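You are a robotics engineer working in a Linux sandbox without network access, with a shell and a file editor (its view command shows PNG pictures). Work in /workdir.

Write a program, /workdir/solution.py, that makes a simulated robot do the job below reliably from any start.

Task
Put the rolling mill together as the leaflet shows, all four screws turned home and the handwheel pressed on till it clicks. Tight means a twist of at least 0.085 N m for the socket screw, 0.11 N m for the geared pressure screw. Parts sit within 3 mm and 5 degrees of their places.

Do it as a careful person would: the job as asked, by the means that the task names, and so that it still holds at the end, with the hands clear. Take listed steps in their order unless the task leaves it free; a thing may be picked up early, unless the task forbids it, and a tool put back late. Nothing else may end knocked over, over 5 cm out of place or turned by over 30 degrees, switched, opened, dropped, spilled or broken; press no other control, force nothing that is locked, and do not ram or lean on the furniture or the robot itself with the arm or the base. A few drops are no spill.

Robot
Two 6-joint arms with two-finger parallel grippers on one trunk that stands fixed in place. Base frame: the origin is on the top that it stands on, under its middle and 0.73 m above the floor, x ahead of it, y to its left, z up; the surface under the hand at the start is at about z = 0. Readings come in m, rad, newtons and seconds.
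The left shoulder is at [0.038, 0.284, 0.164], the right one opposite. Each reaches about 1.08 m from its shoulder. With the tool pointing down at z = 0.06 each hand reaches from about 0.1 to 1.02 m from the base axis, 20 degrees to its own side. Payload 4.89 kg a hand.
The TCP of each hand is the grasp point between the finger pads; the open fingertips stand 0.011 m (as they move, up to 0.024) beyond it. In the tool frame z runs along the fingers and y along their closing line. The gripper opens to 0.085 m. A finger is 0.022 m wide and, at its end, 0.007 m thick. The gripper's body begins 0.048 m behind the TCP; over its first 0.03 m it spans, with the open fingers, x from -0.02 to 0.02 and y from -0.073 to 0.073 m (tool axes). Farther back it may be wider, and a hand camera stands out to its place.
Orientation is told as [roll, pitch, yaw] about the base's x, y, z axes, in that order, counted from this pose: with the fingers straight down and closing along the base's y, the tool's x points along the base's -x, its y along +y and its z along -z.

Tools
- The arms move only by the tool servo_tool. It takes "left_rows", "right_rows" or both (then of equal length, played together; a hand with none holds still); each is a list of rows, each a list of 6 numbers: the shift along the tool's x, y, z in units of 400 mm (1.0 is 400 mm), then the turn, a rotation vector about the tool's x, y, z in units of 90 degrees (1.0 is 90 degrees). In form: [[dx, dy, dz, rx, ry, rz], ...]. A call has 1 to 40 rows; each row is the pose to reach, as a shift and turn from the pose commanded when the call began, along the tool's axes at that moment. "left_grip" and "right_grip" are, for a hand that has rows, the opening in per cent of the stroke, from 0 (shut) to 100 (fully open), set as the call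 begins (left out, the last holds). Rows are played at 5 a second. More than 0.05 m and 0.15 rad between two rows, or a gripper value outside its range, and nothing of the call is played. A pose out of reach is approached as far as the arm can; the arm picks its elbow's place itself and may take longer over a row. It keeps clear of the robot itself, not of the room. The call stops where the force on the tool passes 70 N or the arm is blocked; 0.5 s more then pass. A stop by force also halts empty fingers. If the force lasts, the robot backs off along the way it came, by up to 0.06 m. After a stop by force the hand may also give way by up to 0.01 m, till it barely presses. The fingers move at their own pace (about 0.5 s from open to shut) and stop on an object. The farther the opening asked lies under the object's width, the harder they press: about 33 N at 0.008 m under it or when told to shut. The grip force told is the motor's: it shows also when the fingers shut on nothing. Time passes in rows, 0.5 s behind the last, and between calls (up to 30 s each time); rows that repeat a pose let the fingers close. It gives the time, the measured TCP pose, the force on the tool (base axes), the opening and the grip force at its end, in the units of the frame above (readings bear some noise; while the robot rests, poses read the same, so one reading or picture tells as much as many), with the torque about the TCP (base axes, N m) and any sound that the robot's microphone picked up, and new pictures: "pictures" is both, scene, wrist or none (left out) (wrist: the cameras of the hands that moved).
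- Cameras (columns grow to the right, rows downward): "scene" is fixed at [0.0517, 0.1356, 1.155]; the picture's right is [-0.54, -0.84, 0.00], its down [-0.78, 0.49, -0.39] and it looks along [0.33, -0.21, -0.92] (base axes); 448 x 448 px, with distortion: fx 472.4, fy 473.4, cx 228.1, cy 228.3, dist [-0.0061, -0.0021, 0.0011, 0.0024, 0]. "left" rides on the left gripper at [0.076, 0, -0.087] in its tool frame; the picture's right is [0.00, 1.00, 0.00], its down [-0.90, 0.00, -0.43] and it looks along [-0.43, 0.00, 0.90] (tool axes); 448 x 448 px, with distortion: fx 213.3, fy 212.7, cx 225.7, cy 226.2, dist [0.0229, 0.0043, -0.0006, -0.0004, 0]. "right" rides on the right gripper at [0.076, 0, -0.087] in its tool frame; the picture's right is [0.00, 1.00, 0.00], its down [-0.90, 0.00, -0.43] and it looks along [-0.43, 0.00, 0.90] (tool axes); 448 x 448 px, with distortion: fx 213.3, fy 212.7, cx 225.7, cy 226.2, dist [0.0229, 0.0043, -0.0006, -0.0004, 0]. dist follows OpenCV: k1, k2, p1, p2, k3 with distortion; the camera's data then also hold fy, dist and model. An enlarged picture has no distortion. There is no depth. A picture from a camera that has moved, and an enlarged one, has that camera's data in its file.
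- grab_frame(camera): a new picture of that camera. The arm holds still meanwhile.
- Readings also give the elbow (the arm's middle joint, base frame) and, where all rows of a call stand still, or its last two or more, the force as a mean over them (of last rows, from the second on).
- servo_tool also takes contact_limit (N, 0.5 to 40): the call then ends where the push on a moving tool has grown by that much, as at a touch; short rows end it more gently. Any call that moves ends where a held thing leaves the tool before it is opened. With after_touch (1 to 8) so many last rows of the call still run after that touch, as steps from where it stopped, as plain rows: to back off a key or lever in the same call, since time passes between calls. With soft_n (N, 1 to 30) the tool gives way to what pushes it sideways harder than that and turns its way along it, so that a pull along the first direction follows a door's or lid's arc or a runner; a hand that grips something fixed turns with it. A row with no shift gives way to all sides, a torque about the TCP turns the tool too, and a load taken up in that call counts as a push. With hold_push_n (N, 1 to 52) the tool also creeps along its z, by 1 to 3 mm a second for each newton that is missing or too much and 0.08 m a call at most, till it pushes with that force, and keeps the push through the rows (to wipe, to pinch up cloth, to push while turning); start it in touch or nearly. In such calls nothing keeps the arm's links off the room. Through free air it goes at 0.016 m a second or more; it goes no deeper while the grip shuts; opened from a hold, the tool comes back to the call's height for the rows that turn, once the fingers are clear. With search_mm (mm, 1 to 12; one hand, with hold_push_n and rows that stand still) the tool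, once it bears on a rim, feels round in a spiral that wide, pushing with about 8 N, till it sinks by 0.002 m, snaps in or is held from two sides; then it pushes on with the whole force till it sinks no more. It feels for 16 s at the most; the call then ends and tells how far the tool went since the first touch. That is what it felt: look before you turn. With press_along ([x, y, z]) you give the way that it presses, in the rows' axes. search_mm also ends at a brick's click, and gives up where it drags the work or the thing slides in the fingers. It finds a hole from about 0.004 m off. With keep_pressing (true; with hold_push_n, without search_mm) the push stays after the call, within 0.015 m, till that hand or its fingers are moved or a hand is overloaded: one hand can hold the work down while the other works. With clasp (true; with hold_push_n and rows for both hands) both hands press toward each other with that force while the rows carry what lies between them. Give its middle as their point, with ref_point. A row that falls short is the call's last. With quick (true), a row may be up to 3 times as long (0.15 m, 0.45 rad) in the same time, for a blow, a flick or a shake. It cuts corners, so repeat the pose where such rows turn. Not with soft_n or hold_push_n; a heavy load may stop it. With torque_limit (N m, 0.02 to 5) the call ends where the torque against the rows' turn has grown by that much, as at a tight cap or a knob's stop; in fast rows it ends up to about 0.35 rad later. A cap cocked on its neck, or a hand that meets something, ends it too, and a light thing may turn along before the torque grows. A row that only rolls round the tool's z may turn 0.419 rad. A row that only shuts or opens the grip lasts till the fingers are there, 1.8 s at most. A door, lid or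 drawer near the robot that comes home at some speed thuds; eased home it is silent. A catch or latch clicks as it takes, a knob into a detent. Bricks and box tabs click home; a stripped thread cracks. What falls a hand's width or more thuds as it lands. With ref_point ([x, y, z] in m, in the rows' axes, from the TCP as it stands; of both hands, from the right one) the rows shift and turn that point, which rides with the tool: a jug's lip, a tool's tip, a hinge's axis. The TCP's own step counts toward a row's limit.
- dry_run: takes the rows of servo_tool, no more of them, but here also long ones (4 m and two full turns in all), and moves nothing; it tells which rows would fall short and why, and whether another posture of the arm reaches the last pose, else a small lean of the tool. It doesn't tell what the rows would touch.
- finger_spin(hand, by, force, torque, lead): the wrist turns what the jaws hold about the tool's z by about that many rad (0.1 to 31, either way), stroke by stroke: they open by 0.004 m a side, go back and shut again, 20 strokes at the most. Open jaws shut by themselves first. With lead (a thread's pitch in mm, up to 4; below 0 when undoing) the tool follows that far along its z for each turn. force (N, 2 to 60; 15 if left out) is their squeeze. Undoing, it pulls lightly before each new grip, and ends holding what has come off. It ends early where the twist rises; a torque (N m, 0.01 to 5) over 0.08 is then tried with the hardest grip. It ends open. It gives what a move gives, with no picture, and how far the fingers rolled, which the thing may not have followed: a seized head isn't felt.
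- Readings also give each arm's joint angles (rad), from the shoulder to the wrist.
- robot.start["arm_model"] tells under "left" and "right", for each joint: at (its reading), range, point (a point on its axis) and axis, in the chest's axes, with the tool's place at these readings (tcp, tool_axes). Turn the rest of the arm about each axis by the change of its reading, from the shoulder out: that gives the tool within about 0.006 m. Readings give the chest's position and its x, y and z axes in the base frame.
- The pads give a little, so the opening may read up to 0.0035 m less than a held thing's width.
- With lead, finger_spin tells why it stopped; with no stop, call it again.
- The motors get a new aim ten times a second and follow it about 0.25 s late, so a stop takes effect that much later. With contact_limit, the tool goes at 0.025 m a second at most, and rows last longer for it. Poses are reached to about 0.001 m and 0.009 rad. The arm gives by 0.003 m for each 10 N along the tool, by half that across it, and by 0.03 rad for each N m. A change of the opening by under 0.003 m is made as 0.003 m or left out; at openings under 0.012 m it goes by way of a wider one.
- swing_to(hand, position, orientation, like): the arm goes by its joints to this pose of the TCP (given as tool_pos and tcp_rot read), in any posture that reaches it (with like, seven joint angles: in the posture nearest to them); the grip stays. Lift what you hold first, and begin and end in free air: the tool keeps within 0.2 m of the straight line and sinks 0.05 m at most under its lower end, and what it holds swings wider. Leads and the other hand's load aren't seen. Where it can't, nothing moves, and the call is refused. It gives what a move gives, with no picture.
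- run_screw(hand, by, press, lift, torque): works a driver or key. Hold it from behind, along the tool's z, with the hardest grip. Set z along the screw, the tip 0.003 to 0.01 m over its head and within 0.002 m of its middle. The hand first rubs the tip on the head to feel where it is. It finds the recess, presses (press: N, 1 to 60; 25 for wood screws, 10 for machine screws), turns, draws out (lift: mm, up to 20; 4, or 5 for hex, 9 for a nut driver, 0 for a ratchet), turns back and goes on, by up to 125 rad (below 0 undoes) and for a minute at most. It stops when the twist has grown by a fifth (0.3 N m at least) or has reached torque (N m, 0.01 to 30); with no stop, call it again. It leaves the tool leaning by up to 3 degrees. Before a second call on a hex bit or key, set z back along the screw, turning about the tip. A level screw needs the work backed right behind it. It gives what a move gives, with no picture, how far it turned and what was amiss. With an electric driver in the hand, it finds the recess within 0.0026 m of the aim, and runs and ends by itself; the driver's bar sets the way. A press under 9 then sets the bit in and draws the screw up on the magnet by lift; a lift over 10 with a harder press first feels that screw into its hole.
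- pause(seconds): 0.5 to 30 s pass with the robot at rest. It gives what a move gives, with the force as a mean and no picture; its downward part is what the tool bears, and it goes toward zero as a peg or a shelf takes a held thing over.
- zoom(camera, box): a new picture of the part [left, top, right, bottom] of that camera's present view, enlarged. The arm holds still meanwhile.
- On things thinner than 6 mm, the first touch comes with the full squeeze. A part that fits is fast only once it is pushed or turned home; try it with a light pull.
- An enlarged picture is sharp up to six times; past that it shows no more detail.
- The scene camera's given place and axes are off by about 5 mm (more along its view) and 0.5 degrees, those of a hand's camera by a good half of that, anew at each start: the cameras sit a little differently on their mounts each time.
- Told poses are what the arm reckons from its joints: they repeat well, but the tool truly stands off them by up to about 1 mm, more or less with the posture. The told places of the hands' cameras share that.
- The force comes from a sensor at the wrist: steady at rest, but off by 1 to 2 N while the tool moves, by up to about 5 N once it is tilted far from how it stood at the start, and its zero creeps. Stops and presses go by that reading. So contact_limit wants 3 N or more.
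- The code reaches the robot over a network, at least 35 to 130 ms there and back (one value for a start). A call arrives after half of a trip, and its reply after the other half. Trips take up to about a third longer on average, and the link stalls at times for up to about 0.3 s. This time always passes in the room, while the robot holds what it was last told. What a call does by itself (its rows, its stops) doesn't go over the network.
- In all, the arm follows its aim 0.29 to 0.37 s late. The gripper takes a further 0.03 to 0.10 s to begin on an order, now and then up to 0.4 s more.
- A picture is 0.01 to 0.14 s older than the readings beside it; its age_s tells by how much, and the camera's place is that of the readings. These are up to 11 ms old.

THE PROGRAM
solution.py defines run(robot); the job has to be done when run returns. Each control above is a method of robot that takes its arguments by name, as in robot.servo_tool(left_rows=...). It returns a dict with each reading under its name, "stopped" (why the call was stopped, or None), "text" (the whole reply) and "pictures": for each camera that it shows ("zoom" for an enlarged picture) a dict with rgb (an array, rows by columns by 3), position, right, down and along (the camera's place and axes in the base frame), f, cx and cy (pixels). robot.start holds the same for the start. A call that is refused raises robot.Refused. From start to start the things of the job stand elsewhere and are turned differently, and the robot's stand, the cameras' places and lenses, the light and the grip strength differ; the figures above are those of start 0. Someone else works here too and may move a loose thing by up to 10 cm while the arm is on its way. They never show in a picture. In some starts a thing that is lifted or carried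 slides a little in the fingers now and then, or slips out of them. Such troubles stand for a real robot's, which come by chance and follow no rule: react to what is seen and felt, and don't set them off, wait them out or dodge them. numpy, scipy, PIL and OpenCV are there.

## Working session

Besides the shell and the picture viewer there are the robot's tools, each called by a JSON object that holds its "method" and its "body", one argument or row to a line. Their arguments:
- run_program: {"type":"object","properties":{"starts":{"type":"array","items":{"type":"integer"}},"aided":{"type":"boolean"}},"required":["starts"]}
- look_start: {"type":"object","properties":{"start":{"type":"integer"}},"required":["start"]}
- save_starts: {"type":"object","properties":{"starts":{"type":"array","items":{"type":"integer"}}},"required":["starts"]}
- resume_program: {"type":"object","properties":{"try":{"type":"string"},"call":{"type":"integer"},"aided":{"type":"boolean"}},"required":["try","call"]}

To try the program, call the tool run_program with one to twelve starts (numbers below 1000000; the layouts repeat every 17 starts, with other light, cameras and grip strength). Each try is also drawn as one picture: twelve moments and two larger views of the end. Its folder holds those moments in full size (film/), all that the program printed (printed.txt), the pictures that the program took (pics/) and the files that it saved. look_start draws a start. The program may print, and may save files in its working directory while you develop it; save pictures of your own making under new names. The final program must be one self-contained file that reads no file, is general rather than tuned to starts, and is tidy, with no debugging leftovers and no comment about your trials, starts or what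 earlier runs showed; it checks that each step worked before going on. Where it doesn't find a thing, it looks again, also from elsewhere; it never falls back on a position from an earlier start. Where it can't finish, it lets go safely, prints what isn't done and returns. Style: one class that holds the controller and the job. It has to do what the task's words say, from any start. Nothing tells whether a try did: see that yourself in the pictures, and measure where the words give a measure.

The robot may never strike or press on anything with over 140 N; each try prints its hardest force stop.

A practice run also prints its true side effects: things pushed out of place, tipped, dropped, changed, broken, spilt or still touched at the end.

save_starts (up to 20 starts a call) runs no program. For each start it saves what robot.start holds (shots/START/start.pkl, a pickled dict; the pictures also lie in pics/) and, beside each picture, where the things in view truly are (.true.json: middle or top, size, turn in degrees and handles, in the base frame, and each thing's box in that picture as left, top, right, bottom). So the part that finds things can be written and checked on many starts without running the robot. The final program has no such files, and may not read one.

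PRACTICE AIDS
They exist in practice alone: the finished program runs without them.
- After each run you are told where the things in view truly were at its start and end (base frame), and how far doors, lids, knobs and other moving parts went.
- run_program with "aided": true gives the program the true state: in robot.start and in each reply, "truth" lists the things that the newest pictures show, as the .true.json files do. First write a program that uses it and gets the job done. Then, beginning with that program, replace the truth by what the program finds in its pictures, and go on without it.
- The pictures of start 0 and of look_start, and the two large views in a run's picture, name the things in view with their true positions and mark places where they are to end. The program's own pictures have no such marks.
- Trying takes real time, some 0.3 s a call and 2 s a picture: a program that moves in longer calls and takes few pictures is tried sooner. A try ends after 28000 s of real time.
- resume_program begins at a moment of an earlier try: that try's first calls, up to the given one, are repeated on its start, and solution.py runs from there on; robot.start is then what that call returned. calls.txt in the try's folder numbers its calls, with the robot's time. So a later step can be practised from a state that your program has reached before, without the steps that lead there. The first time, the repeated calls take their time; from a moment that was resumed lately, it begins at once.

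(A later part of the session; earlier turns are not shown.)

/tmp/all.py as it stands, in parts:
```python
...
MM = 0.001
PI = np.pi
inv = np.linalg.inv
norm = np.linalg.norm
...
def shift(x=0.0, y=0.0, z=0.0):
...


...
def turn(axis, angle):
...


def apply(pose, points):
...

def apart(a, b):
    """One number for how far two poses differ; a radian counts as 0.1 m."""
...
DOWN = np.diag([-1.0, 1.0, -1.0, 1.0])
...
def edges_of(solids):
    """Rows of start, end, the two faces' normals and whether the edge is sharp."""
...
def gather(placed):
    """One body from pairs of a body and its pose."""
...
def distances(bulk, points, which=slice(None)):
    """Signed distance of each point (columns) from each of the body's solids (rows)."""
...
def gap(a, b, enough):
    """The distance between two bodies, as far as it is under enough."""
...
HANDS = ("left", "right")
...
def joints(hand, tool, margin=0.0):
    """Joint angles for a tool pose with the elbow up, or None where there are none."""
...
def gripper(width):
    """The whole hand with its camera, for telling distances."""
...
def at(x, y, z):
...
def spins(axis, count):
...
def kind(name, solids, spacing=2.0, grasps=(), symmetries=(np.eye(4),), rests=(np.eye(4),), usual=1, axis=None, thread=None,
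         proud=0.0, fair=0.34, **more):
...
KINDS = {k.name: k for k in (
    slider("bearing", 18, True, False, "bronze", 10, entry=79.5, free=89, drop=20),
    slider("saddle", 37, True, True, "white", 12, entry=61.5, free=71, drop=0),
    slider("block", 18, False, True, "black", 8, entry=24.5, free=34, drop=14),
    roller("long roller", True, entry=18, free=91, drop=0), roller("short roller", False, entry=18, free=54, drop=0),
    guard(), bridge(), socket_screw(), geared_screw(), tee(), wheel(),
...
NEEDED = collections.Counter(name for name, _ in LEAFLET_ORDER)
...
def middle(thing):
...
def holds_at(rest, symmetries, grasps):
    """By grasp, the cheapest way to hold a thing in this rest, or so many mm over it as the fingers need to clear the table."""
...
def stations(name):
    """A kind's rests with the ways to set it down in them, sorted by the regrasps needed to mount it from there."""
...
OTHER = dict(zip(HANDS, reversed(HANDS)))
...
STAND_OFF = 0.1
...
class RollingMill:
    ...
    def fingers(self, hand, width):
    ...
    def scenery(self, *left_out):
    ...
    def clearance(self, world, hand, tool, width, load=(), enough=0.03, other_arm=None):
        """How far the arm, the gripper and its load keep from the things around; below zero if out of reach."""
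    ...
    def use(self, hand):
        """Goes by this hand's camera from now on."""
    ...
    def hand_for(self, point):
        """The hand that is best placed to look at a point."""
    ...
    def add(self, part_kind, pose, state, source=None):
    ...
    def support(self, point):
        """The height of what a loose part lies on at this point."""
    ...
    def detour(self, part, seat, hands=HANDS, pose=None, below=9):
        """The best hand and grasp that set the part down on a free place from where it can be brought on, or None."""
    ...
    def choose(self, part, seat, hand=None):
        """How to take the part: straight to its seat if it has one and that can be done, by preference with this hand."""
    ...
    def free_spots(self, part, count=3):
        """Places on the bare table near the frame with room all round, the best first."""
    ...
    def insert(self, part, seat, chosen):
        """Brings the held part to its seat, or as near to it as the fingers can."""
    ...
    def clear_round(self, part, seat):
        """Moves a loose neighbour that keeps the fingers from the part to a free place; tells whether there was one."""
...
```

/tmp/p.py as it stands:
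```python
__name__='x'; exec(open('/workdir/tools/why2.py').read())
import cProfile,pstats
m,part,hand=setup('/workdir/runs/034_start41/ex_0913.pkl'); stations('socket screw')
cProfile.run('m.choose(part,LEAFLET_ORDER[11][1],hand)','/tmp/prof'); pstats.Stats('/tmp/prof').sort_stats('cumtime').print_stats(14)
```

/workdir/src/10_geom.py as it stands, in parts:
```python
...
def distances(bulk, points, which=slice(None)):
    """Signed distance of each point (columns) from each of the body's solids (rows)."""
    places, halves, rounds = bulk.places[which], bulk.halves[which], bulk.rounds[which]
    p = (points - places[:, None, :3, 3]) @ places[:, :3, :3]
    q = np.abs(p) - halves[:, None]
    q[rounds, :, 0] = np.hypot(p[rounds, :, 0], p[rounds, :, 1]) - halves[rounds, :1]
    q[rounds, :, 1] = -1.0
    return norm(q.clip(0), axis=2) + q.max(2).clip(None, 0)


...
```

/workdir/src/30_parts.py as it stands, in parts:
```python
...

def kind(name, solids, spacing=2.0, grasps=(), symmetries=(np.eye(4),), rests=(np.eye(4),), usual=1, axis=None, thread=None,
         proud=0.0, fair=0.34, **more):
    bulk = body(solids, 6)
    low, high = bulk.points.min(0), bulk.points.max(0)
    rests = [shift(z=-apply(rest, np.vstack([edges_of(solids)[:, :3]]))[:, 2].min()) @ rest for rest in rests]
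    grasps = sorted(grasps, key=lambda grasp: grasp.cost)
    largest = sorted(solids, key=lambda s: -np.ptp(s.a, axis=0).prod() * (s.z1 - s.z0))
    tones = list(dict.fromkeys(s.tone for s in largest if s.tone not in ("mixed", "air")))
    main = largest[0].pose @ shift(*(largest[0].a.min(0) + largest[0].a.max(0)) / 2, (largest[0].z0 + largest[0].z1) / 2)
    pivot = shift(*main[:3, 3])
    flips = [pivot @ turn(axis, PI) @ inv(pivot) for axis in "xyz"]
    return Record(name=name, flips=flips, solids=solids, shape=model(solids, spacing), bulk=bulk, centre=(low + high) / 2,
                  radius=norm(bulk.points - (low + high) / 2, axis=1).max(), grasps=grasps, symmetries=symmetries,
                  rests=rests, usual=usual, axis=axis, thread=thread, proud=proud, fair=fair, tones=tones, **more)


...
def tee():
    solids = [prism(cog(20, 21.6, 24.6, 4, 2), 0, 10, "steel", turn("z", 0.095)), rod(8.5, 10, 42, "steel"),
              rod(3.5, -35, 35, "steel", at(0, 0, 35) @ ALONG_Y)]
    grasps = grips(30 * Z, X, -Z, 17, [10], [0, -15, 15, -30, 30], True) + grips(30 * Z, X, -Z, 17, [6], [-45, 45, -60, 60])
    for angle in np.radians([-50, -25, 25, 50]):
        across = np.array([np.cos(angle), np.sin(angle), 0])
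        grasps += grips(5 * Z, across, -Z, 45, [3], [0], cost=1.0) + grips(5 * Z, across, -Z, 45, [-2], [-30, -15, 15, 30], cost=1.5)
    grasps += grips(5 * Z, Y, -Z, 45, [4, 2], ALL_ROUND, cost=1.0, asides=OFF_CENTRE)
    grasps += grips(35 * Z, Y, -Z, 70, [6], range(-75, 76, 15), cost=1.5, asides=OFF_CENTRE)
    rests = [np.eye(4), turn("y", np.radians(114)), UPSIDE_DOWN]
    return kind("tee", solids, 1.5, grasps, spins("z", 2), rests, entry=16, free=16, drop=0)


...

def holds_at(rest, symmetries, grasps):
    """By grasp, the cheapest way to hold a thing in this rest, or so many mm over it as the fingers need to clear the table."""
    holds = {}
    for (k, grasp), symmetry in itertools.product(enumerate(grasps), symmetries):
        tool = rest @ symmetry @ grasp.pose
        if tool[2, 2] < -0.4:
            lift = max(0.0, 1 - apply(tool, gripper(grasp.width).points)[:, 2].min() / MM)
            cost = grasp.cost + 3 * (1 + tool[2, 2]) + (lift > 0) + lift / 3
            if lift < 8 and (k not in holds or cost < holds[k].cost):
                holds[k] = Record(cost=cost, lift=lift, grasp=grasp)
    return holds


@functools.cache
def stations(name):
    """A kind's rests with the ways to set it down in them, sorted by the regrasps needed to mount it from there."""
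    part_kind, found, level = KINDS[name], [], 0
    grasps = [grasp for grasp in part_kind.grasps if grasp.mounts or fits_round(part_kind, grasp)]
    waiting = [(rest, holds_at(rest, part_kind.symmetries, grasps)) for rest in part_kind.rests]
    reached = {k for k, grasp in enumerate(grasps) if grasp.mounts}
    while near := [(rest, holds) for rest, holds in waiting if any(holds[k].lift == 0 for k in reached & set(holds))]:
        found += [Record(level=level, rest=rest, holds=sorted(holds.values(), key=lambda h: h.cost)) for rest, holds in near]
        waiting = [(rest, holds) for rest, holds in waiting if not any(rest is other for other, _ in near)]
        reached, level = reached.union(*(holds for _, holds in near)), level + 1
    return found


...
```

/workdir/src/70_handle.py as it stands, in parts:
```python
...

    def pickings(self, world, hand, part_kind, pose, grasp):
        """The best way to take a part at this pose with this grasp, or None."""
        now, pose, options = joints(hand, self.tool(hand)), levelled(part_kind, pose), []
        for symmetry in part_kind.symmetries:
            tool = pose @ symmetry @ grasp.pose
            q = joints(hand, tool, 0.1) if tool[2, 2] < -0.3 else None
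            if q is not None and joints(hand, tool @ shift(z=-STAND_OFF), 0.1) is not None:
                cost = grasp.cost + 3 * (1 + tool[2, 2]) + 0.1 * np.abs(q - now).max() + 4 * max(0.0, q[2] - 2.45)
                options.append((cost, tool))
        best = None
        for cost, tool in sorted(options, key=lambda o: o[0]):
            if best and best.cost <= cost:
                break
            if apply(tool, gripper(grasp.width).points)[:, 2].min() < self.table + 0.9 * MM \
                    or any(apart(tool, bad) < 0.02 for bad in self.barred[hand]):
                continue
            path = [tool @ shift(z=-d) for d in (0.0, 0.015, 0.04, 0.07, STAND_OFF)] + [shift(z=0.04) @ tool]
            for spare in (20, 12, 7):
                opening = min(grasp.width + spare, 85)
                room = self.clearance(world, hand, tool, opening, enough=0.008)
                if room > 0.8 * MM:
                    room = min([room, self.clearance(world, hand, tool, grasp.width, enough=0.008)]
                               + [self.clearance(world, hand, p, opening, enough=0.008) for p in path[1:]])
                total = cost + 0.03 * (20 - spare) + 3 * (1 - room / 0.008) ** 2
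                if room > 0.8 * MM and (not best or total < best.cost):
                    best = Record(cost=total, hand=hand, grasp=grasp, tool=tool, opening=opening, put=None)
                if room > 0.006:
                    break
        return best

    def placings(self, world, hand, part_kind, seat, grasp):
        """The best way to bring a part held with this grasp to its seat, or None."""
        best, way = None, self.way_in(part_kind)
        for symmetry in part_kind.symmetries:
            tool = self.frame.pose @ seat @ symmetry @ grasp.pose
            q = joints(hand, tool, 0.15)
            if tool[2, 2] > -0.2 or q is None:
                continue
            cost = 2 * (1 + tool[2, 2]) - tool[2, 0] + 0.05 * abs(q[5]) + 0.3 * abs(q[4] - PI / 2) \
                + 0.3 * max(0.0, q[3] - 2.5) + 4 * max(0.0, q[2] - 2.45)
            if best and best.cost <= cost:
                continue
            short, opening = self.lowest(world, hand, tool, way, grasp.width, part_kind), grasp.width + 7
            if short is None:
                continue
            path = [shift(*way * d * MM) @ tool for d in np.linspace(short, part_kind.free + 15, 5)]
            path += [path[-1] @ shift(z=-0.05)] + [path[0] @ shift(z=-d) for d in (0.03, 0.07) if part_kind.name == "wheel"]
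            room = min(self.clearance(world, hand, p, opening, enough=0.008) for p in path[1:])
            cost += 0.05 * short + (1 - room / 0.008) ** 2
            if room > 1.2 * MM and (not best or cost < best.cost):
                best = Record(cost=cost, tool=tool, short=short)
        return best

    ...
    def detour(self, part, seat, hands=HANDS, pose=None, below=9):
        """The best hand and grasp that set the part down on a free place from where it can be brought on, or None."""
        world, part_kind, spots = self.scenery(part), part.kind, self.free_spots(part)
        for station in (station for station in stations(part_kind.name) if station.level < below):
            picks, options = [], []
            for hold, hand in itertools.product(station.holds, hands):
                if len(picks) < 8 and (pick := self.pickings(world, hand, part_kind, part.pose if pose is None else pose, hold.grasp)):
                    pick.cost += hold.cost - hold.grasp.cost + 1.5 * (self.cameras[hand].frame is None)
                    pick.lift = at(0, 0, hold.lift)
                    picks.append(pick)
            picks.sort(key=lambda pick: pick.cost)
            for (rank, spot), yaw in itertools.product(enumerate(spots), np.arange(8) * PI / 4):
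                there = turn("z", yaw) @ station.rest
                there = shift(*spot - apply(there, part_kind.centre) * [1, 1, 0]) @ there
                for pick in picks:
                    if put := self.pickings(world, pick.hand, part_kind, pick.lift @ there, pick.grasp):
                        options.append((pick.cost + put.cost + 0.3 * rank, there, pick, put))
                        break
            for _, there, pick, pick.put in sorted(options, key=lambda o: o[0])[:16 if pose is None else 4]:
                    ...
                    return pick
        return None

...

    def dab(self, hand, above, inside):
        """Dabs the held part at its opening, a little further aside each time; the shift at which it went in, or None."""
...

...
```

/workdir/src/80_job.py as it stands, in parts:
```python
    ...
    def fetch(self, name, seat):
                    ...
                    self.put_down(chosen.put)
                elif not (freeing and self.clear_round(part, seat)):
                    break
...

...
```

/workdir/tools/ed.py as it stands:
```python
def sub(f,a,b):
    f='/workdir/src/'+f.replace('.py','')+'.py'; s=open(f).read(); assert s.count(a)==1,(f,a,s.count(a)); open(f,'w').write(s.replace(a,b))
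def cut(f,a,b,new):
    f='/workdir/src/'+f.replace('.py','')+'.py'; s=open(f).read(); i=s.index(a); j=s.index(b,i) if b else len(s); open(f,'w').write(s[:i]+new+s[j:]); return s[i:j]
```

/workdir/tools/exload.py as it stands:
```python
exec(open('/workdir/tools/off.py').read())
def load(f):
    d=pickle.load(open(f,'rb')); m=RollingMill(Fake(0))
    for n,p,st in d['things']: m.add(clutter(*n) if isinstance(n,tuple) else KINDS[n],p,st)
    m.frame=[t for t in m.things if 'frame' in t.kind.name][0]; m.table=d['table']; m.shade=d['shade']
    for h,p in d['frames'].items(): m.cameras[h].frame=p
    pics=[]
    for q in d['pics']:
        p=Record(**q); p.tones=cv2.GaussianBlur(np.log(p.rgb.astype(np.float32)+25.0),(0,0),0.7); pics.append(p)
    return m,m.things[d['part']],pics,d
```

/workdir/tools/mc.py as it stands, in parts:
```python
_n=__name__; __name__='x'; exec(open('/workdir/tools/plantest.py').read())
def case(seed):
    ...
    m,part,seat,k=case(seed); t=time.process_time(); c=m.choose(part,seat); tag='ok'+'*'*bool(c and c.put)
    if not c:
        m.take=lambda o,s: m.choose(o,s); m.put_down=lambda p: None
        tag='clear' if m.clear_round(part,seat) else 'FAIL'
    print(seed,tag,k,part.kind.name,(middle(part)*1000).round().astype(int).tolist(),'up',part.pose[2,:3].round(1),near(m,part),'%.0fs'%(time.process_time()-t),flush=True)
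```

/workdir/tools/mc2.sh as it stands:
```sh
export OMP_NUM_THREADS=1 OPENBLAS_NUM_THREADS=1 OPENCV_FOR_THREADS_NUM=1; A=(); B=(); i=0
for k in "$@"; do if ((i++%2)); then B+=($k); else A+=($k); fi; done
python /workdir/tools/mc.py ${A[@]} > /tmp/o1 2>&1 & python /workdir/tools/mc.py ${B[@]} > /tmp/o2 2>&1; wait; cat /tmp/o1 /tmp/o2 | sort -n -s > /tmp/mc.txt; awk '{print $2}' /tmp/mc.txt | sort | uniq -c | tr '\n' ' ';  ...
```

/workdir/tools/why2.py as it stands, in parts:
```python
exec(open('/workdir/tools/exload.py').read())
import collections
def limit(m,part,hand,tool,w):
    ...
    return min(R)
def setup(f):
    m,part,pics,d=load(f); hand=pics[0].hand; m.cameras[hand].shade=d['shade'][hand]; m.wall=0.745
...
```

```bash
cd /workdir && cat > /tmp/e4.py <<'E'
import sys; sys.path.insert(0,'/workdir/tools')
from ed import *
cut('10_geom','    p = (points - places[:, None, :3, 3])','\n\ndef gap','''    x, y, z = np.abs(places[:, :3, :3].transpose(2, 0, 1) @ np.transpose(points)
                     - np.einsum("sik,si->ks", places[:, :3, :3], places[:, :3, 3])[..., None])
    x[rounds], y[rounds] = np.sqrt(x[rounds] ** 2 + y[rounds] ** 2), -1.0
    x, y, z = x - halves[:, :1], y - halves[:, 1:2], z - halves[:, 2:]
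    outside = np.sqrt(np.maximum(x, 0) ** 2 + np.maximum(y, 0) ** 2 + np.maximum(z, 0) ** 2)
    return outside + np.minimum(np.maximum(np.maximum(x, y), z), 0)
''')
cut('70_handle','            q = joints(hand, tool, 0.1) if tool[2, 2] < -0.3 else None','            if q is not None and joints','''            over_table = tool[2, 2] < -0.3 and (gripper(grasp.width).points @ tool[2, :3]).min() + tool[2, 3] > self.table + 0.9 * MM
            q = joints(hand, tool, 0.1) if over_table else None
''')
cut('70_handle','            if apply(tool, gripper(grasp.width).points)','                if room > 0.8 * MM and (not best','''            if any(apart(tool, bad) < 0.02 for bad in self.barred[hand]):
                continue
            shut = self.clearance(world, hand, tool, grasp.width, enough=0.008)
            path = [tool @ shift(z=-d) for d in (0.0, 0.015, 0.04, 0.07, STAND_OFF)] + [shift(z=0.04) @ tool]
            for spare in (20, 12, 7):
                opening = min(grasp.width + spare, 85)
                room = min(shut, self.room_along(world, hand, path, opening)) if shut > 0.8 * MM else shut
                total = cost + 0.03 * (20 - spare) + 3 * (1 - room / 0.008) ** 2
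''')
sub('70_handle','''    def pickings(self''','''    def room_along(self, world, hand, path, width):
        """The least clearance at these poses, up to 8 mm; once it is too little, the rest is not looked at."""
        room = 0.008
        for tool in path:
            if room > 0.8 * MM:
                room = min(room, self.clearance(world, hand, tool, width, enough=0.008))
        return room

    def pickings(self''')
sub('70_handle','room = min(self.clearance(world, hand, p, opening, enough=0.008) for p in path[1:])\n            cost','room = self.room_along(world, hand, path[1:], opening)\n            cost')
sub('70_handle','''        for station in (station for station in stations(part_kind.name) if station.level < below):
            picks, options = [], []
            for hold, hand in itertools.product(station.holds, hands):
                if len(picks) < 8 and (pick := self.pickings(world, hand, part_kind, part.pose if pose is None else pose, hold.grasp)):
                    pick.cost += hold.cost - hold.grasp.cost + 1.5 * (self.cameras[hand].frame is None)
                    pick.lift = at(0, 0, hold.lift)
                    picks.append(pick)
''','''        in_vain = set()
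        for station in (station for station in stations(part_kind.name) if station.level < below):
            picks, options = [], []
            for hold, hand in itertools.product(station.holds, hands):
                if len(picks) == 8 or (id(hold.grasp), hand) in in_vain:
                    continue
                if pick := self.pickings(world, hand, part_kind, part.pose if pose is None else pose, hold.grasp):
                    pick.cost += hold.cost - hold.grasp.cost + 1.5 * (self.cameras[hand].frame is None)
                    pick.lift = at(0, 0, hold.lift)
                    picks.append(pick)
                else:
                    in_vain.add((id(hold.grasp), hand))
''')
sub('70_handle','''    def dab(self''','''    def ways_out(self, part):
        """Shifts along the table that bring a hemmed-in part further into the open, the best first."""
        world, centre, spot = self.scenery(part), middle(part), self.free_spots(part, 1)[0]
        column = [[*centre[:2], self.support(centre) + height] for height in (0.025, 0.07, 0.13)]

        def openness(move):
            room = np.minimum(distances(world, column + move).min(0), self.wall - centre[0] - move[0])
            return np.minimum(room, [0.025, 0.06, 0.09]).sum() - 0.15 * norm(centre + move - spot) - 0.05 * norm(move)

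        def free(move):
            return gap(gather([(part.kind.bulk, shift(*move + 0.002 * Z) @ part.pose)]), world, 0.002)

        moves = [apply(turn("z", angle), length * X) for angle in np.arange(16) * PI / 8 for length in (0.02, 0.04, 0.07)]
        least = min(free(0 * X), MM) - 0.6 * MM
        return [move for move in sorted(moves, key=openness, reverse=True) if openness(move) > openness(0 * X)
                and all(free(move * share) > least for share in np.linspace(0.1, 1, 7))]

    def touchings(self, hand, part):
        """Poses in which the shut fingertips lie on top of the part with a level edge, the most upright first."""
        world, bulk, found = self.scenery(part), gather([(part.kind.bulk, part.pose)]), []
        spread = (bulk.points - middle(part)) * [1, 1, 0]
        lengthwise = np.linalg.svd(spread, full_matrices=False)[2][0]
        tilts = [np.eye(4)] + [turn(axis, angle) for angle in (0.4, -0.4, 0.8, -0.8) for axis in "xy"]
        for tilt, yaw, share in itertools.product(tilts, np.arange(12) * PI / 6, (0, 0.6, -0.6)):
            tool = turn("z", yaw) @ DOWN @ tilt
            points = apply(tool, gripper(0).points)
            edge = points[points[:, 2] < points[:, 2].min() + 0.1 * MM].mean(0)
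            target = middle(part) + share * (spread @ lengthwise).max() * lengthwise
            tool = shift(*[*target[:2], bulk.points[:, 2].max() + MM] - edge) @ tool
            if joints(hand, tool, 0.15) is None or any(apart(tool, bad) < 0.02 for bad in self.barred[hand]):
                continue
            for _ in range(3):
                tool = shift(z=-gap(gather([(gripper(0), tool)]), bulk, 0.02)) @ tool
            room = self.room_along(world, hand, [tool, shift(z=0.01) @ tool] + [tool @ shift(z=-d) for d in (0.04, STAND_OFF)], 0)
            if room > 2 * MM and gap(gather([(gripper(0), tool)]), bulk, 0.02) < MM:
                found.append((2 * (1 + tool[2, 2]) + 0.5 * abs(share) + 2 * (1 - room / 0.008) ** 2, tool))
        return [tool for _, tool in sorted(found, key=lambda f: f[0])]

    def slide_out(self, part):
        """Drags a part that the fingers can't get round into the open with their tips; tells whether they could."""
        world, moves, first = self.scenery(part), self.ways_out(part), self.hand_for(middle(part))
        for hand in (first, OTHER[first]) if moves else ():
            self.use(hand)
            for move, tool in itertools.product(moves[:12], self.touchings(hand, part)[:12]):
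                over, path = shift(z=0.006) @ tool, [shift(*move * share) @ tool for share in (0.3, 0.6, 1.0)]
                if self.room_along(world, hand, path + [path[-1] @ shift(z=-0.05)], 0) < 2 * MM:
                    continue
                self.fingers(hand, 0)
                if self.travel(hand, over @ shift(z=-0.06), [over, path[-1]]):
                    self.barred[hand].append(tool)
                    touches = not (self.glide(hand, over, 4) and self.glide(hand, shift(z=-0.004) @ tool, 3, 0.001))
                    if touches and apart(self.tool(hand), tool) < 0.007:
                        self.glide(hand, shift(z=-1.5 * MM) @ self.aims[hand])
                        start = self.aims[hand]
                        self.glide(hand, shift(*move) @ start, 12, 0.004)
                        part.pose = shift(*(self.aims[hand] - start)[:3, 3] * [1, 1, 0]) @ part.pose
                    self.glide(hand, shift(z=0.006) @ self.aims[hand] @ shift(z=-0.05))
                    return True
        return False

    def dab(self''')
sub('80_job','not (freeing and self.clear_round(part, seat))','not (freeing and (self.clear_round(part, seat) or self.slide_out(part)))')
E
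cp -r src /tmp/src_034; python /tmp/e4.py && python - <<'E'
s=open('/workdir/tools/mc.py').read()
a=s.index("    if not c:"); b=s.index("    print(seed")
s=s[:a]+'''    p0=part.pose
    if not c:
        m.take=lambda o,s: m.choose(o,s); m.put_down=lambda p: None; tag='FAIL'
        m.use=m.fingers=lambda *a: None
        def travel(h,g,then=()): m.aims[h]=g; return True
        def glide(h,g,lim=None,st=0):
            m.aims[h]=shift(z=0.004)@g if lim==3 else g; return lim!=3
        m.travel,m.glide,m.tool=travel,glide,lambda h:m.aims[h]
        for i in range(4):
            if m.clear_round(part,seat): tag='clear'+str(i); break
            if not m.slide_out(part): tag+=str(i)+':%d:%d'%(len(m.ways_out(part)),sum(len(m.touchings(h,part)) for h in HANDS)); break
            part.pose=shift(z=m.support(middle(part))-apply(part.pose,part.kind.bulk.points)[:,2].min())@part.pose
            if m.choose(part,seat): tag='slid'+str(i+1); break
        tag+=' '+str(((part.pose-p0)[:2,3]*1000).round()); part.pose=p0
'''+s[b:]
open('/workdir/tools/mc.py','w').write(s)
E
python /tmp/p.py | grep choose | cut -c1-130; time bash tools/mc2.sh 12 23 25 35 80 87 88 96 97 110 115 138 145
```

```text
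        1    0.000    0.000    4.791    4.791 /tmp/all.py:1823(choose)
      1 FAIL       1 FAIL0:11:0       1 FAIL0:20:2       1 FAIL1:0:231       1 FAIL1:0:236       2 clear0       6 slid1 
12 FAIL0:11:0 [0. 0.] 10 saddle [372, -465, 16] up [0. 1. 0.] frame1 bearing18 4s
23 slid1 [ 0. 70.] 0 socket screw [393, -301, 10] up [1.  0.  0.1] wheel28 17s
25 clear0 [0. 0.] 8 long roller [269, 10, 26] up [0. 0. 1.] rest-0 saddle2 1s
35 slid1 [70.  0.] 1 short roller [251, -279, 26] up [0. 0. 1.] rest1 2s
80 clear0 [0. 0.] 15 socket screw [490, -131, 4] up [1.  0.  0.1] geared screw1 bridged frame42 5s
87 FAIL1:0:231 [-37. -15.] 10 bridge [362, -510, 62] up [0. 1. 0.] long roller36 frame43 5s
88 slid1 [65. 27.] 8 saddle [295, 61, 23] up [-1.  0.  0.] rest-0 short roller2 5s
96 FAIL0:20:2 [0. 0.] 14 socket screw [529, -265, 10] up [1.  0.  0.1] wheel9 leaflet18 6s
97 slid1 [-37. -15.] 2 socket screw [341, -158, 4] up [1.  0.  0.1] bridged frame2 bearing45 14s
110 FAIL [126. 234.] 10 tee [126, -625, 18] up [-0.9  0.  -0.4]  23s
115 slid1 [-65. -27.] 10 socket screw [312, -410, 4] up [1.  0.  0.1] bridged frame1 bearing58 5s
138 FAIL1:0:236 [ 8. 18.] 10 bridge [320, -597, 62] up [0. 1. 0.]  2s
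145 slid1 [ 0. 70.] 8 bridge [210, -253, 56] up [0. 1. 0.]  3s
real	0m56.676s
user	1m34.560s
sys	0m0.645s
```

```bash
cd /workdir && cat > /tmp/d.py <<'E'
__name__='x'; exec(open('/workdir/tools/mc.py').read())
src=open('/workdir/tools/why2.py').read(); exec(src[src.index('import collections'):src.index('def setup')])
for seed in (110,138,87):
    m,part,seat,k=case(seed); part.pose=shift(*m.free_spots(part)[0]*[1,1,0]-middle(part)*[1,1,0])@part.pose if seed==110 else part.pose
    world=m.scenery(part); print(seed,middle(part),m.free_spots(part))
    for st in stations(part.kind.name):
        n=[(h,round(hd.lift),hd.grasp.width) for hd in st.holds for h in HANDS if m.pickings(world,h,part.kind,part.pose,hd.grasp)]
        print('  level',st.level,st.rest[2,:3].round(1),len(st.holds),'picks',len(n),n[:4])
m,part,seat,k=case(12); print([(t.kind.name,(middle(t)*1000).round().tolist()) for t in m.things if norm(middle(t)-middle(part))<0.17])
oc=m.room_along; R=[]
def ra(world,hand,path,w):
    R.append(min(limit(m,part,hand,p,0) for p in path)); return oc(world,hand,path,w)
m.room_along=ra
for h in HANDS: m.touchings(h,part)
print(len(R),collections.Counter(r[1] for r in R),sorted(R,reverse=True)[:4])
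E
python /tmp/d.py
```

```text
110 [ 0.44 -0.16  0.02] [array([ 0.44, -0.16,  0.  ]), array([ 0.48, -0.1 ,  0.  ]), array([ 0.22, -0.34,  0.  ])]
  level 0 [0. 0. 1.] 126 picks 0 []
  level 1 [-0.9  0.  -0.4] 222 picks 258 [('left', 0, 45), ('right', 0, 45), ('left', 0, 45), ('right', 0, 45)]
  level 2 [-0.  0. -1.] 106 picks 116 [('left', 0, 45), ('left', 0, 45), ('left', 0, 45), ('left', 0, 45)]
138 [ 0.32 -0.6   0.06] [array([ 0.46, -0.1 ,  0.  ]), array([ 0.44, -0.18,  0.  ]), array([ 0.22, -0.34,  0.  ])]
  level 0 [0. 0. 1.] 98 picks 0 []
  level 1 [-1.  0.  0.] 180 picks 0 []
  level 1 [0. 1. 0.] 16 picks 0 []
  level 2 [-0.7  0.  -0.8] 154 picks 0 []
  level 2 [ 0.   0.5 -0.9] 84 picks 0 []
87 [ 0.36 -0.51  0.06] [array([ 0.46, -0.1 ,  0.  ]), array([ 0.44, -0.18,  0.  ]), array([ 0.22, -0.34,  0.  ])]
  level 0 [0. 0. 1.] 98 picks 0 []
  level 1 [-1.  0.  0.] 180 picks 0 []
  level 1 [0. 1. 0.] 16 picks 0 []
  level 2 [-0.7  0.  -0.8] 154 picks 0 []
  level 2 [ 0.   0.5 -0.9] 84 picks 0 []
[('frame', [377.0, -362.0, 68.0]), ('long roller', [377.0, -382.0, 66.0]), ('bridge', [322.0, -601.0, 26.0]), ('wheel', [481.0, -577.0, 53.0]), ('geared screw', [466.0, -437.0, 21.0]), ('bearing', [378.0, -424.0, 56.0]), ('bearing', [377.0, -330.0, 56.0]), ('saddle', [372.0, -465.0, 16.0]), ('saddle', [377.0, -330.0, 84.0])]
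315 Counter({'frame': 180, 'long roller': 115, 'arm-trunk': 12, 'arm-frame': 8}) [(np.float64(0.0002232205684882544), 'long roller'), (np.float64(0.0002232205684882544), 'long roller'), (np.float64(-0.0011366555259968575), 'long roller'), (np.float64(-0.0011366555259968575), 'long roller')]
```

```bash
cd /workdir; cat > /tmp/d.py <<'E'
__name__='x'; exec(open('/workdir/tools/mc.py').read())
src=open('/workdir/tools/why2.py').read(); exec(src[src.index('import collections'):src.index('def setup')])
for seed,lev in ((110,0),(138,0),(138,1)):
    m,part,seat,k=case(seed); world=m.scenery(part); P=part.pose; c=middle(part); st=stations(part.kind.name)[lev]
    for yaw in np.arange(4)*PI/2:
        pose=shift(*m.free_spots(part)[0]*[1,1,0])@turn('z',yaw)@shift(*-c*[1,1,0])@P; R=[]; n=0
        for hd in st.holds:
            for h in HANDS:
                n+=bool(m.pickings(world,h,part.kind,pose,hd.grasp))
                for s in part.kind.symmetries:
                    tool=pose@s@hd.grasp.pose
                    if tool[2,2]<-0.3: R.append((*limit(m,part,h,tool,hd.grasp.width+7),round(tool[2,2],2),hd.lift))
        print(seed,lev,round(yaw,1),n,len(R),collections.Counter(r[1] for r in R).most_common(3),[(round(float(r[0])*1000,1),r[1],float(r[2]),round(r[3])) for r in sorted(R,reverse=True)[:2]])
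E
python /tmp/d.py
```

```text
110 0 0.0 0 72 [('arm-leaflet', 48), ('ik', 24)] [(-5.9, 'arm-leaflet', -0.59, 8), (-5.9, 'arm-leaflet', -0.59, 8)]
110 0 1.6 0 72 [('arm-clutter', 46), ('table', 14), ('ik', 10)] [(2.2, 'table', -0.59, 7), (2.2, 'table', -0.59, 7)]
110 0 3.1 0 72 [('table', 44), ('ik', 20), ('rest', 8)] [(5.2, 'table', -0.36, 5), (5.2, 'table', -0.36, 5)]
110 0 4.7 2 72 [('ik', 36), ('table', 26), ('arm-leaflet', 10)] [(2.2, 'table', -0.59, 7), (2.2, 'table', -0.59, 7)]
138 0 0.0 12 32 [('bearing', 16), ('ik', 8), ('arm-clutter', 4)] [(10.0, 'bearing', -0.5, 0), (10.0, 'bearing', -0.5, 0)]
138 0 1.6 20 32 [('bearing', 32)] [(10.0, 'bearing', -0.5, 0), (10.0, 'bearing', -0.5, 0)]
138 0 3.1 8 32 [('ik', 12), ('bearing', 12), ('arm-leaflet', 8)] [(10.0, 'bearing', -0.71, 2), (10.0, 'bearing', -0.71, 2)]
138 0 4.7 8 32 [('arm-leaflet', 12), ('bearing', 8), ('leaflet', 8)] [(10.0, 'bearing', -0.71, 2), (10.0, 'bearing', -0.71, 2)]
138 1 0.0 0 0 [] []
138 1 1.6 0 0 [] []
138 1 3.1 0 0 [] []
138 1 4.7 0 0 [] []
```

```bash
cd /workdir && cat > /tmp/d.py <<'E'
__name__='x'; exec(open('/workdir/tools/mc.py').read())
src=open('/workdir/tools/why2.py').read(); exec(src[src.index('import collections'):src.index('def setup')])
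kd=KINDS['tee']; P=kd.rests[1]; print(apply(P,[[0,0,.005],[0,0,.035]]))
for hd in stations('tee')[0].holds:
    for s in kd.symmetries:
        tool=P@s@hd.grasp.pose
        if tool[2,2]<-0.3:
            pts=apply(tool,gripper(hd.grasp.width).points); i=pts[:,2].argmin()
            if pts[i,2]>-0.01: print(hd.grasp.width,'lift %.1f'%hd.lift,'z %.2f'%tool[2,2],'x up %.1f'%tool[2,0],'low %.1f'%(pts[i,2]*1000),(gripper(hd.grasp.width).points[i]*1000).round())
for n in NEEDED:
    kd=KINDS[n]; S=stations(n); out=[]
    for st in S:
        if st.level:
            prev=[p for p in S if p.level==st.level-1]; best=[]
            for p in prev:
                for hd in p.holds:
                    for s in kd.symmetries:
                        tool=st.rest@s@hd.grasp.pose
                        if tool[2,2]<-0.3 and apply(tool,gripper(hd.grasp.width).points)[:,2].min()>0.0009:
                            put=max((p.rest@q@hd.grasp.pose)[2,2]*-1 for q in kd.symmetries); best.append((round(float(min(-tool[2,2],put)),2),round(hd.lift)))
            out.append((st.level,st.rest[2,:3].round(1).tolist(),len(best),sorted(set(best),reverse=True)[:3]))
    print(n,len(S),len(kd.rests),out)
E
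python /tmp/d.py
```

```text
[[0.   0.   0.02]
 [0.03 0.   0.01]]
70 lift 0.0 z -0.36 x up 0.9 low -4.9 [-59. -18. -78.]
70 lift 0.0 z -0.36 x up 0.9 low -4.9 [-59. -18. -78.]
45 lift 1.5 z -0.59 x up -0.8 low -5.6 [100. -18. -79.]
45 lift 1.5 z -0.59 x up -0.8 low -5.6 [100. -18. -79.]
45 lift 0.5 z -0.59 x up -0.8 low -4.5 [100. -18. -79.]
45 lift 0.5 z -0.59 x up -0.8 low -4.5 [100. -18. -79.]
45 lift 5.2 z -0.36 x up 0.9 low 4.2 [-59. -18. -78.]
45 lift 5.2 z -0.36 x up 0.9 low 4.2 [-59. -18. -78.]
45 lift 6.6 z -0.36 x up 0.9 low 3.5 [-59. -18. -78.]
45 lift 6.6 z -0.36 x up 0.9 low 3.5 [-59. -18. -78.]
70 lift 2.3 z -0.59 x up 0.8 low -5.8 [-11.  35.  16.]
70 lift 2.3 z -0.59 x up 0.8 low -5.8 [-11.  35.  16.]
45 lift 7.5 z -0.59 x up -0.8 low 0.0 [100. -18. -79.]
45 lift 7.5 z -0.59 x up -0.8 low 0.0 [100. -18. -79.]
45 lift 6.5 z -0.59 x up -0.8 low 1.2 [100. -18. -79.]
45 lift 6.5 z -0.59 x up -0.8 low 1.2 [100. -18. -79.]
bearing 4 4 [(1, [-1.0, 0.0, 0.0], 24, [(0.71, 3), (0.71, 0), (0.5, 4)]), (1, [0.0, 1.0, 0.0], 13, [(0.71, 3), (0.71, 0), (0.5, 4)]), (2, [-0.0, 0.0, -1.0], 56, [(0.71, 3), (0.71, 0), (0.5, 5)])]
long roller 1 1 []
saddle 3 3 [(1, [-1.0, 0.0, 0.0], 96, [(0.71, 0), (0.5, 0)]), (1, [0.0, 1.0, 0.0], 52, [(0.71, 0), (0.5, 0)])]
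short roller 1 1 []
block 4 4 [(1, [-1.0, 0.0, 0.0], 24, [(0.71, 3), (0.71, 0), (0.5, 4)]), (1, [0.0, 1.0, 0.0], 13, [(0.71, 3), (0.71, 0), (0.5, 4)]), (2, [-0.0, 0.0, -1.0], 56, [(0.71, 3), (0.71, 0), (0.5, 5)])]
guard 6 6 [(1, [0.0, 1.0, 0.0], 26, [(0.71, 0), (0.5, 0)]), (1, [0.0, -1.0, 0.0], 5, [(0.5, 0)]), (1, [-1.0, 0.0, 0.0], 9, [(0.71, 3), (0.71, 0), (0.5, 3)]), (1, [1.0, 0.0, 0.0], 9, [(0.71, 3), (0.71, 0), (0.5, 3)]), (2, [-0.0, 0.0, -1.0], 56, [(0.71, 3), (0.71, 0), (0.5, 4)])]
bridge 5 5 [(1, [-1.0, 0.0, 0.0], 26, [(0.71, 5), (0.71, 0), (0.5, 8)]), (1, [0.0, 1.0, 0.0], 16, [(0.71, 2), (0.71, 1), (0.5, 0)]), (2, [-0.7, 0.0, -0.8], 116, [(0.87, 0), (0.83, 0), (0.71, 0)]), (2, [0.0, 0.5, -0.9], 52, [(0.62, 0), (0.5, 0), (0.44, 0)])]
socket screw 2 2 [(1, [-0.0, 0.0, -1.0], 240, [(0.63, 7), (0.63, 6), (0.63, 2)])]
geared screw 4 4 [(1, [-0.0, 0.0, -1.0], 528, [(0.71, 0), (0.5, 0)])]
tee 3 3 [(1, [-0.9, 0.0, -0.4], 6, [(0.5, 7), (0.36, 7), (0.36, 5)]), (2, [-0.0, 0.0, -1.0], 200, [(0.81, 0), (0.71, 0), (0.63, 0)])]
wheel 3 3 []
```

```bash
cd /workdir && cat > /tmp/e5.py <<'E'
import sys; sys.path.insert(0,'/workdir/tools')
from ed import *
cut('30_parts','def holds_at','@functools.cache\ndef stations','''def holds_at(part_kind, rest, grasps):
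    """By grasp, the cheapest way to set a thing down in this rest: a little over it or leaning, where the hand needs that."""
    holds, leans = {}, (0.0, part_kind.rights_from)[:1 + (part_kind.rights_from > 0 and rest[2, 2] > 0.99)]
    for (k, grasp), symmetry, lean in itertools.product(enumerate(grasps), part_kind.symmetries, leans):
        pose = grounded(part_kind.solids, turn("y", lean)) if lean else rest
        tool = pose @ symmetry @ grasp.pose
        if tool[2, 2] < -0.4:
            lift = max(0.0, 1 - apply(tool, gripper(grasp.width).points)[:, 2].min() / MM)
            cost = grasp.cost + 3 * (1 + tool[2, 2]) + (lift > 0) + lift / 3 + 2 * lean
            if lift < 8 and (k not in holds or cost < holds[k].cost):
                holds[k] = Record(cost=cost, grasp=grasp, exact=lift + lean == 0, offset=inv(rest) @ at(0, 0, lift) @ pose)
    return holds


''')
sub('30_parts','holds_at(rest, part_kind.symmetries, grasps)','holds_at(part_kind, rest, grasps)')
sub('30_parts','holds[k].lift == 0','holds[k].exact')
sub('30_parts','''    rests = [shift(z=-apply(rest, np.vstack([edges_of(solids)[:, :3]]))[:, 2].min()) @ rest for rest in rests]
''','''    rests = [grounded(solids, rest) for rest in rests]
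''')
sub('30_parts','def kind(name,','''def grounded(solids, pose):
    """The pose raised or lowered till the solids just stand on z = 0."""
    return shift(z=-apply(pose, edges_of(solids)[:, :3])[:, 2].min()) @ pose


def kind(name,''')
sub('30_parts','proud=0.0, fair=0.34, **more','proud=0.0, fair=0.34, rights_from=0.0, **more')
sub('30_parts','fair=fair, tones=tones, **more)','fair=fair, rights_from=rights_from,\n                  tones=tones, **more)')
sub('30_parts','spins("z", 2), rests, entry=16, free=16, drop=0)','spins("z", 2), rests, entry=16, free=16, drop=0, rights_from=0.55)')
sub('70_handle','pick.lift = at(0, 0, hold.lift)','pick.offset = hold.offset')
sub('70_handle','pick.lift @ there','there @ pick.offset')
sub('70_handle','(0.4, -0.4, 0.8, -0.8)','(0.35, -0.35, 0.7, -0.7, 1.0, -1.0)')
E
python /tmp/e5.py; cat > /tmp/d.py <<'E'
__name__='x'; exec(open('/workdir/tools/mc.py').read())
m,part,seat,k=case(110); world=m.scenery(part); P=part.pose; c=middle(part)
for yaw in np.arange(8)*PI/4:
    pose=shift(*m.free_spots(part)[0]*[1,1,0])@turn('z',yaw)@shift(*-c*[1,1,0])@P
    d=m.detour(part,seat,pose=pose,below=1); print(round(yaw,1),d and (d.hand,round(d.cost,1),d.grasp.width,round(d.tool[2,2],2),round(d.put.tool[2,2],2),round(d.offset[2,2],2)))
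E
python /tmp/d.py;  bash tools/mc2.sh 12 110 96 87 138 145
```

```text
0.0 ('right', np.float64(3.7), 45, np.float64(-0.78), np.float64(-0.73), np.float64(0.85))
0.8 ('right', np.float64(3.8), 45, np.float64(-0.59), np.float64(-0.88), np.float64(0.85))
1.6 ('right', np.float64(3.7), 45, np.float64(-0.78), np.float64(-0.73), np.float64(0.85))
2.4 ('right', np.float64(4.2), 45, np.float64(-0.59), np.float64(-0.88), np.float64(0.85))
3.1 ('left', np.float64(5.2), 45, np.float64(-0.78), np.float64(-0.73), np.float64(0.85))
3.9 None
4.7 ('right', np.float64(3.8), 45, np.float64(-0.59), np.float64(-0.88), np.float64(0.85))
5.5 ('right', np.float64(3.7), 45, np.float64(-0.78), np.float64(-0.73), np.float64(0.85))
      1 FAIL0:11:0       1 FAIL1:0:328       1 FAIL1:0:338       1 ok*       2 slid1 
12 FAIL0:11:0 [0. 0.] 10 saddle [372, -465, 16] up [0. 1. 0.] frame1 bearing18 3s
87 FAIL1:0:328 [-37. -15.] 10 bridge [362, -510, 62] up [0. 1. 0.] long roller36 frame43 3s
96 slid1 [ 0. 40.] 14 socket screw [529, -265, 10] up [1.  0.  0.1] wheel9 leaflet18 5s
138 FAIL1:0:338 [ 8. 18.] 10 bridge [320, -597, 62] up [0. 1. 0.]  5s
145 slid1 [ 0. 70.] 8 bridge [210, -253, 56] up [0. 1. 0.]  2s
```

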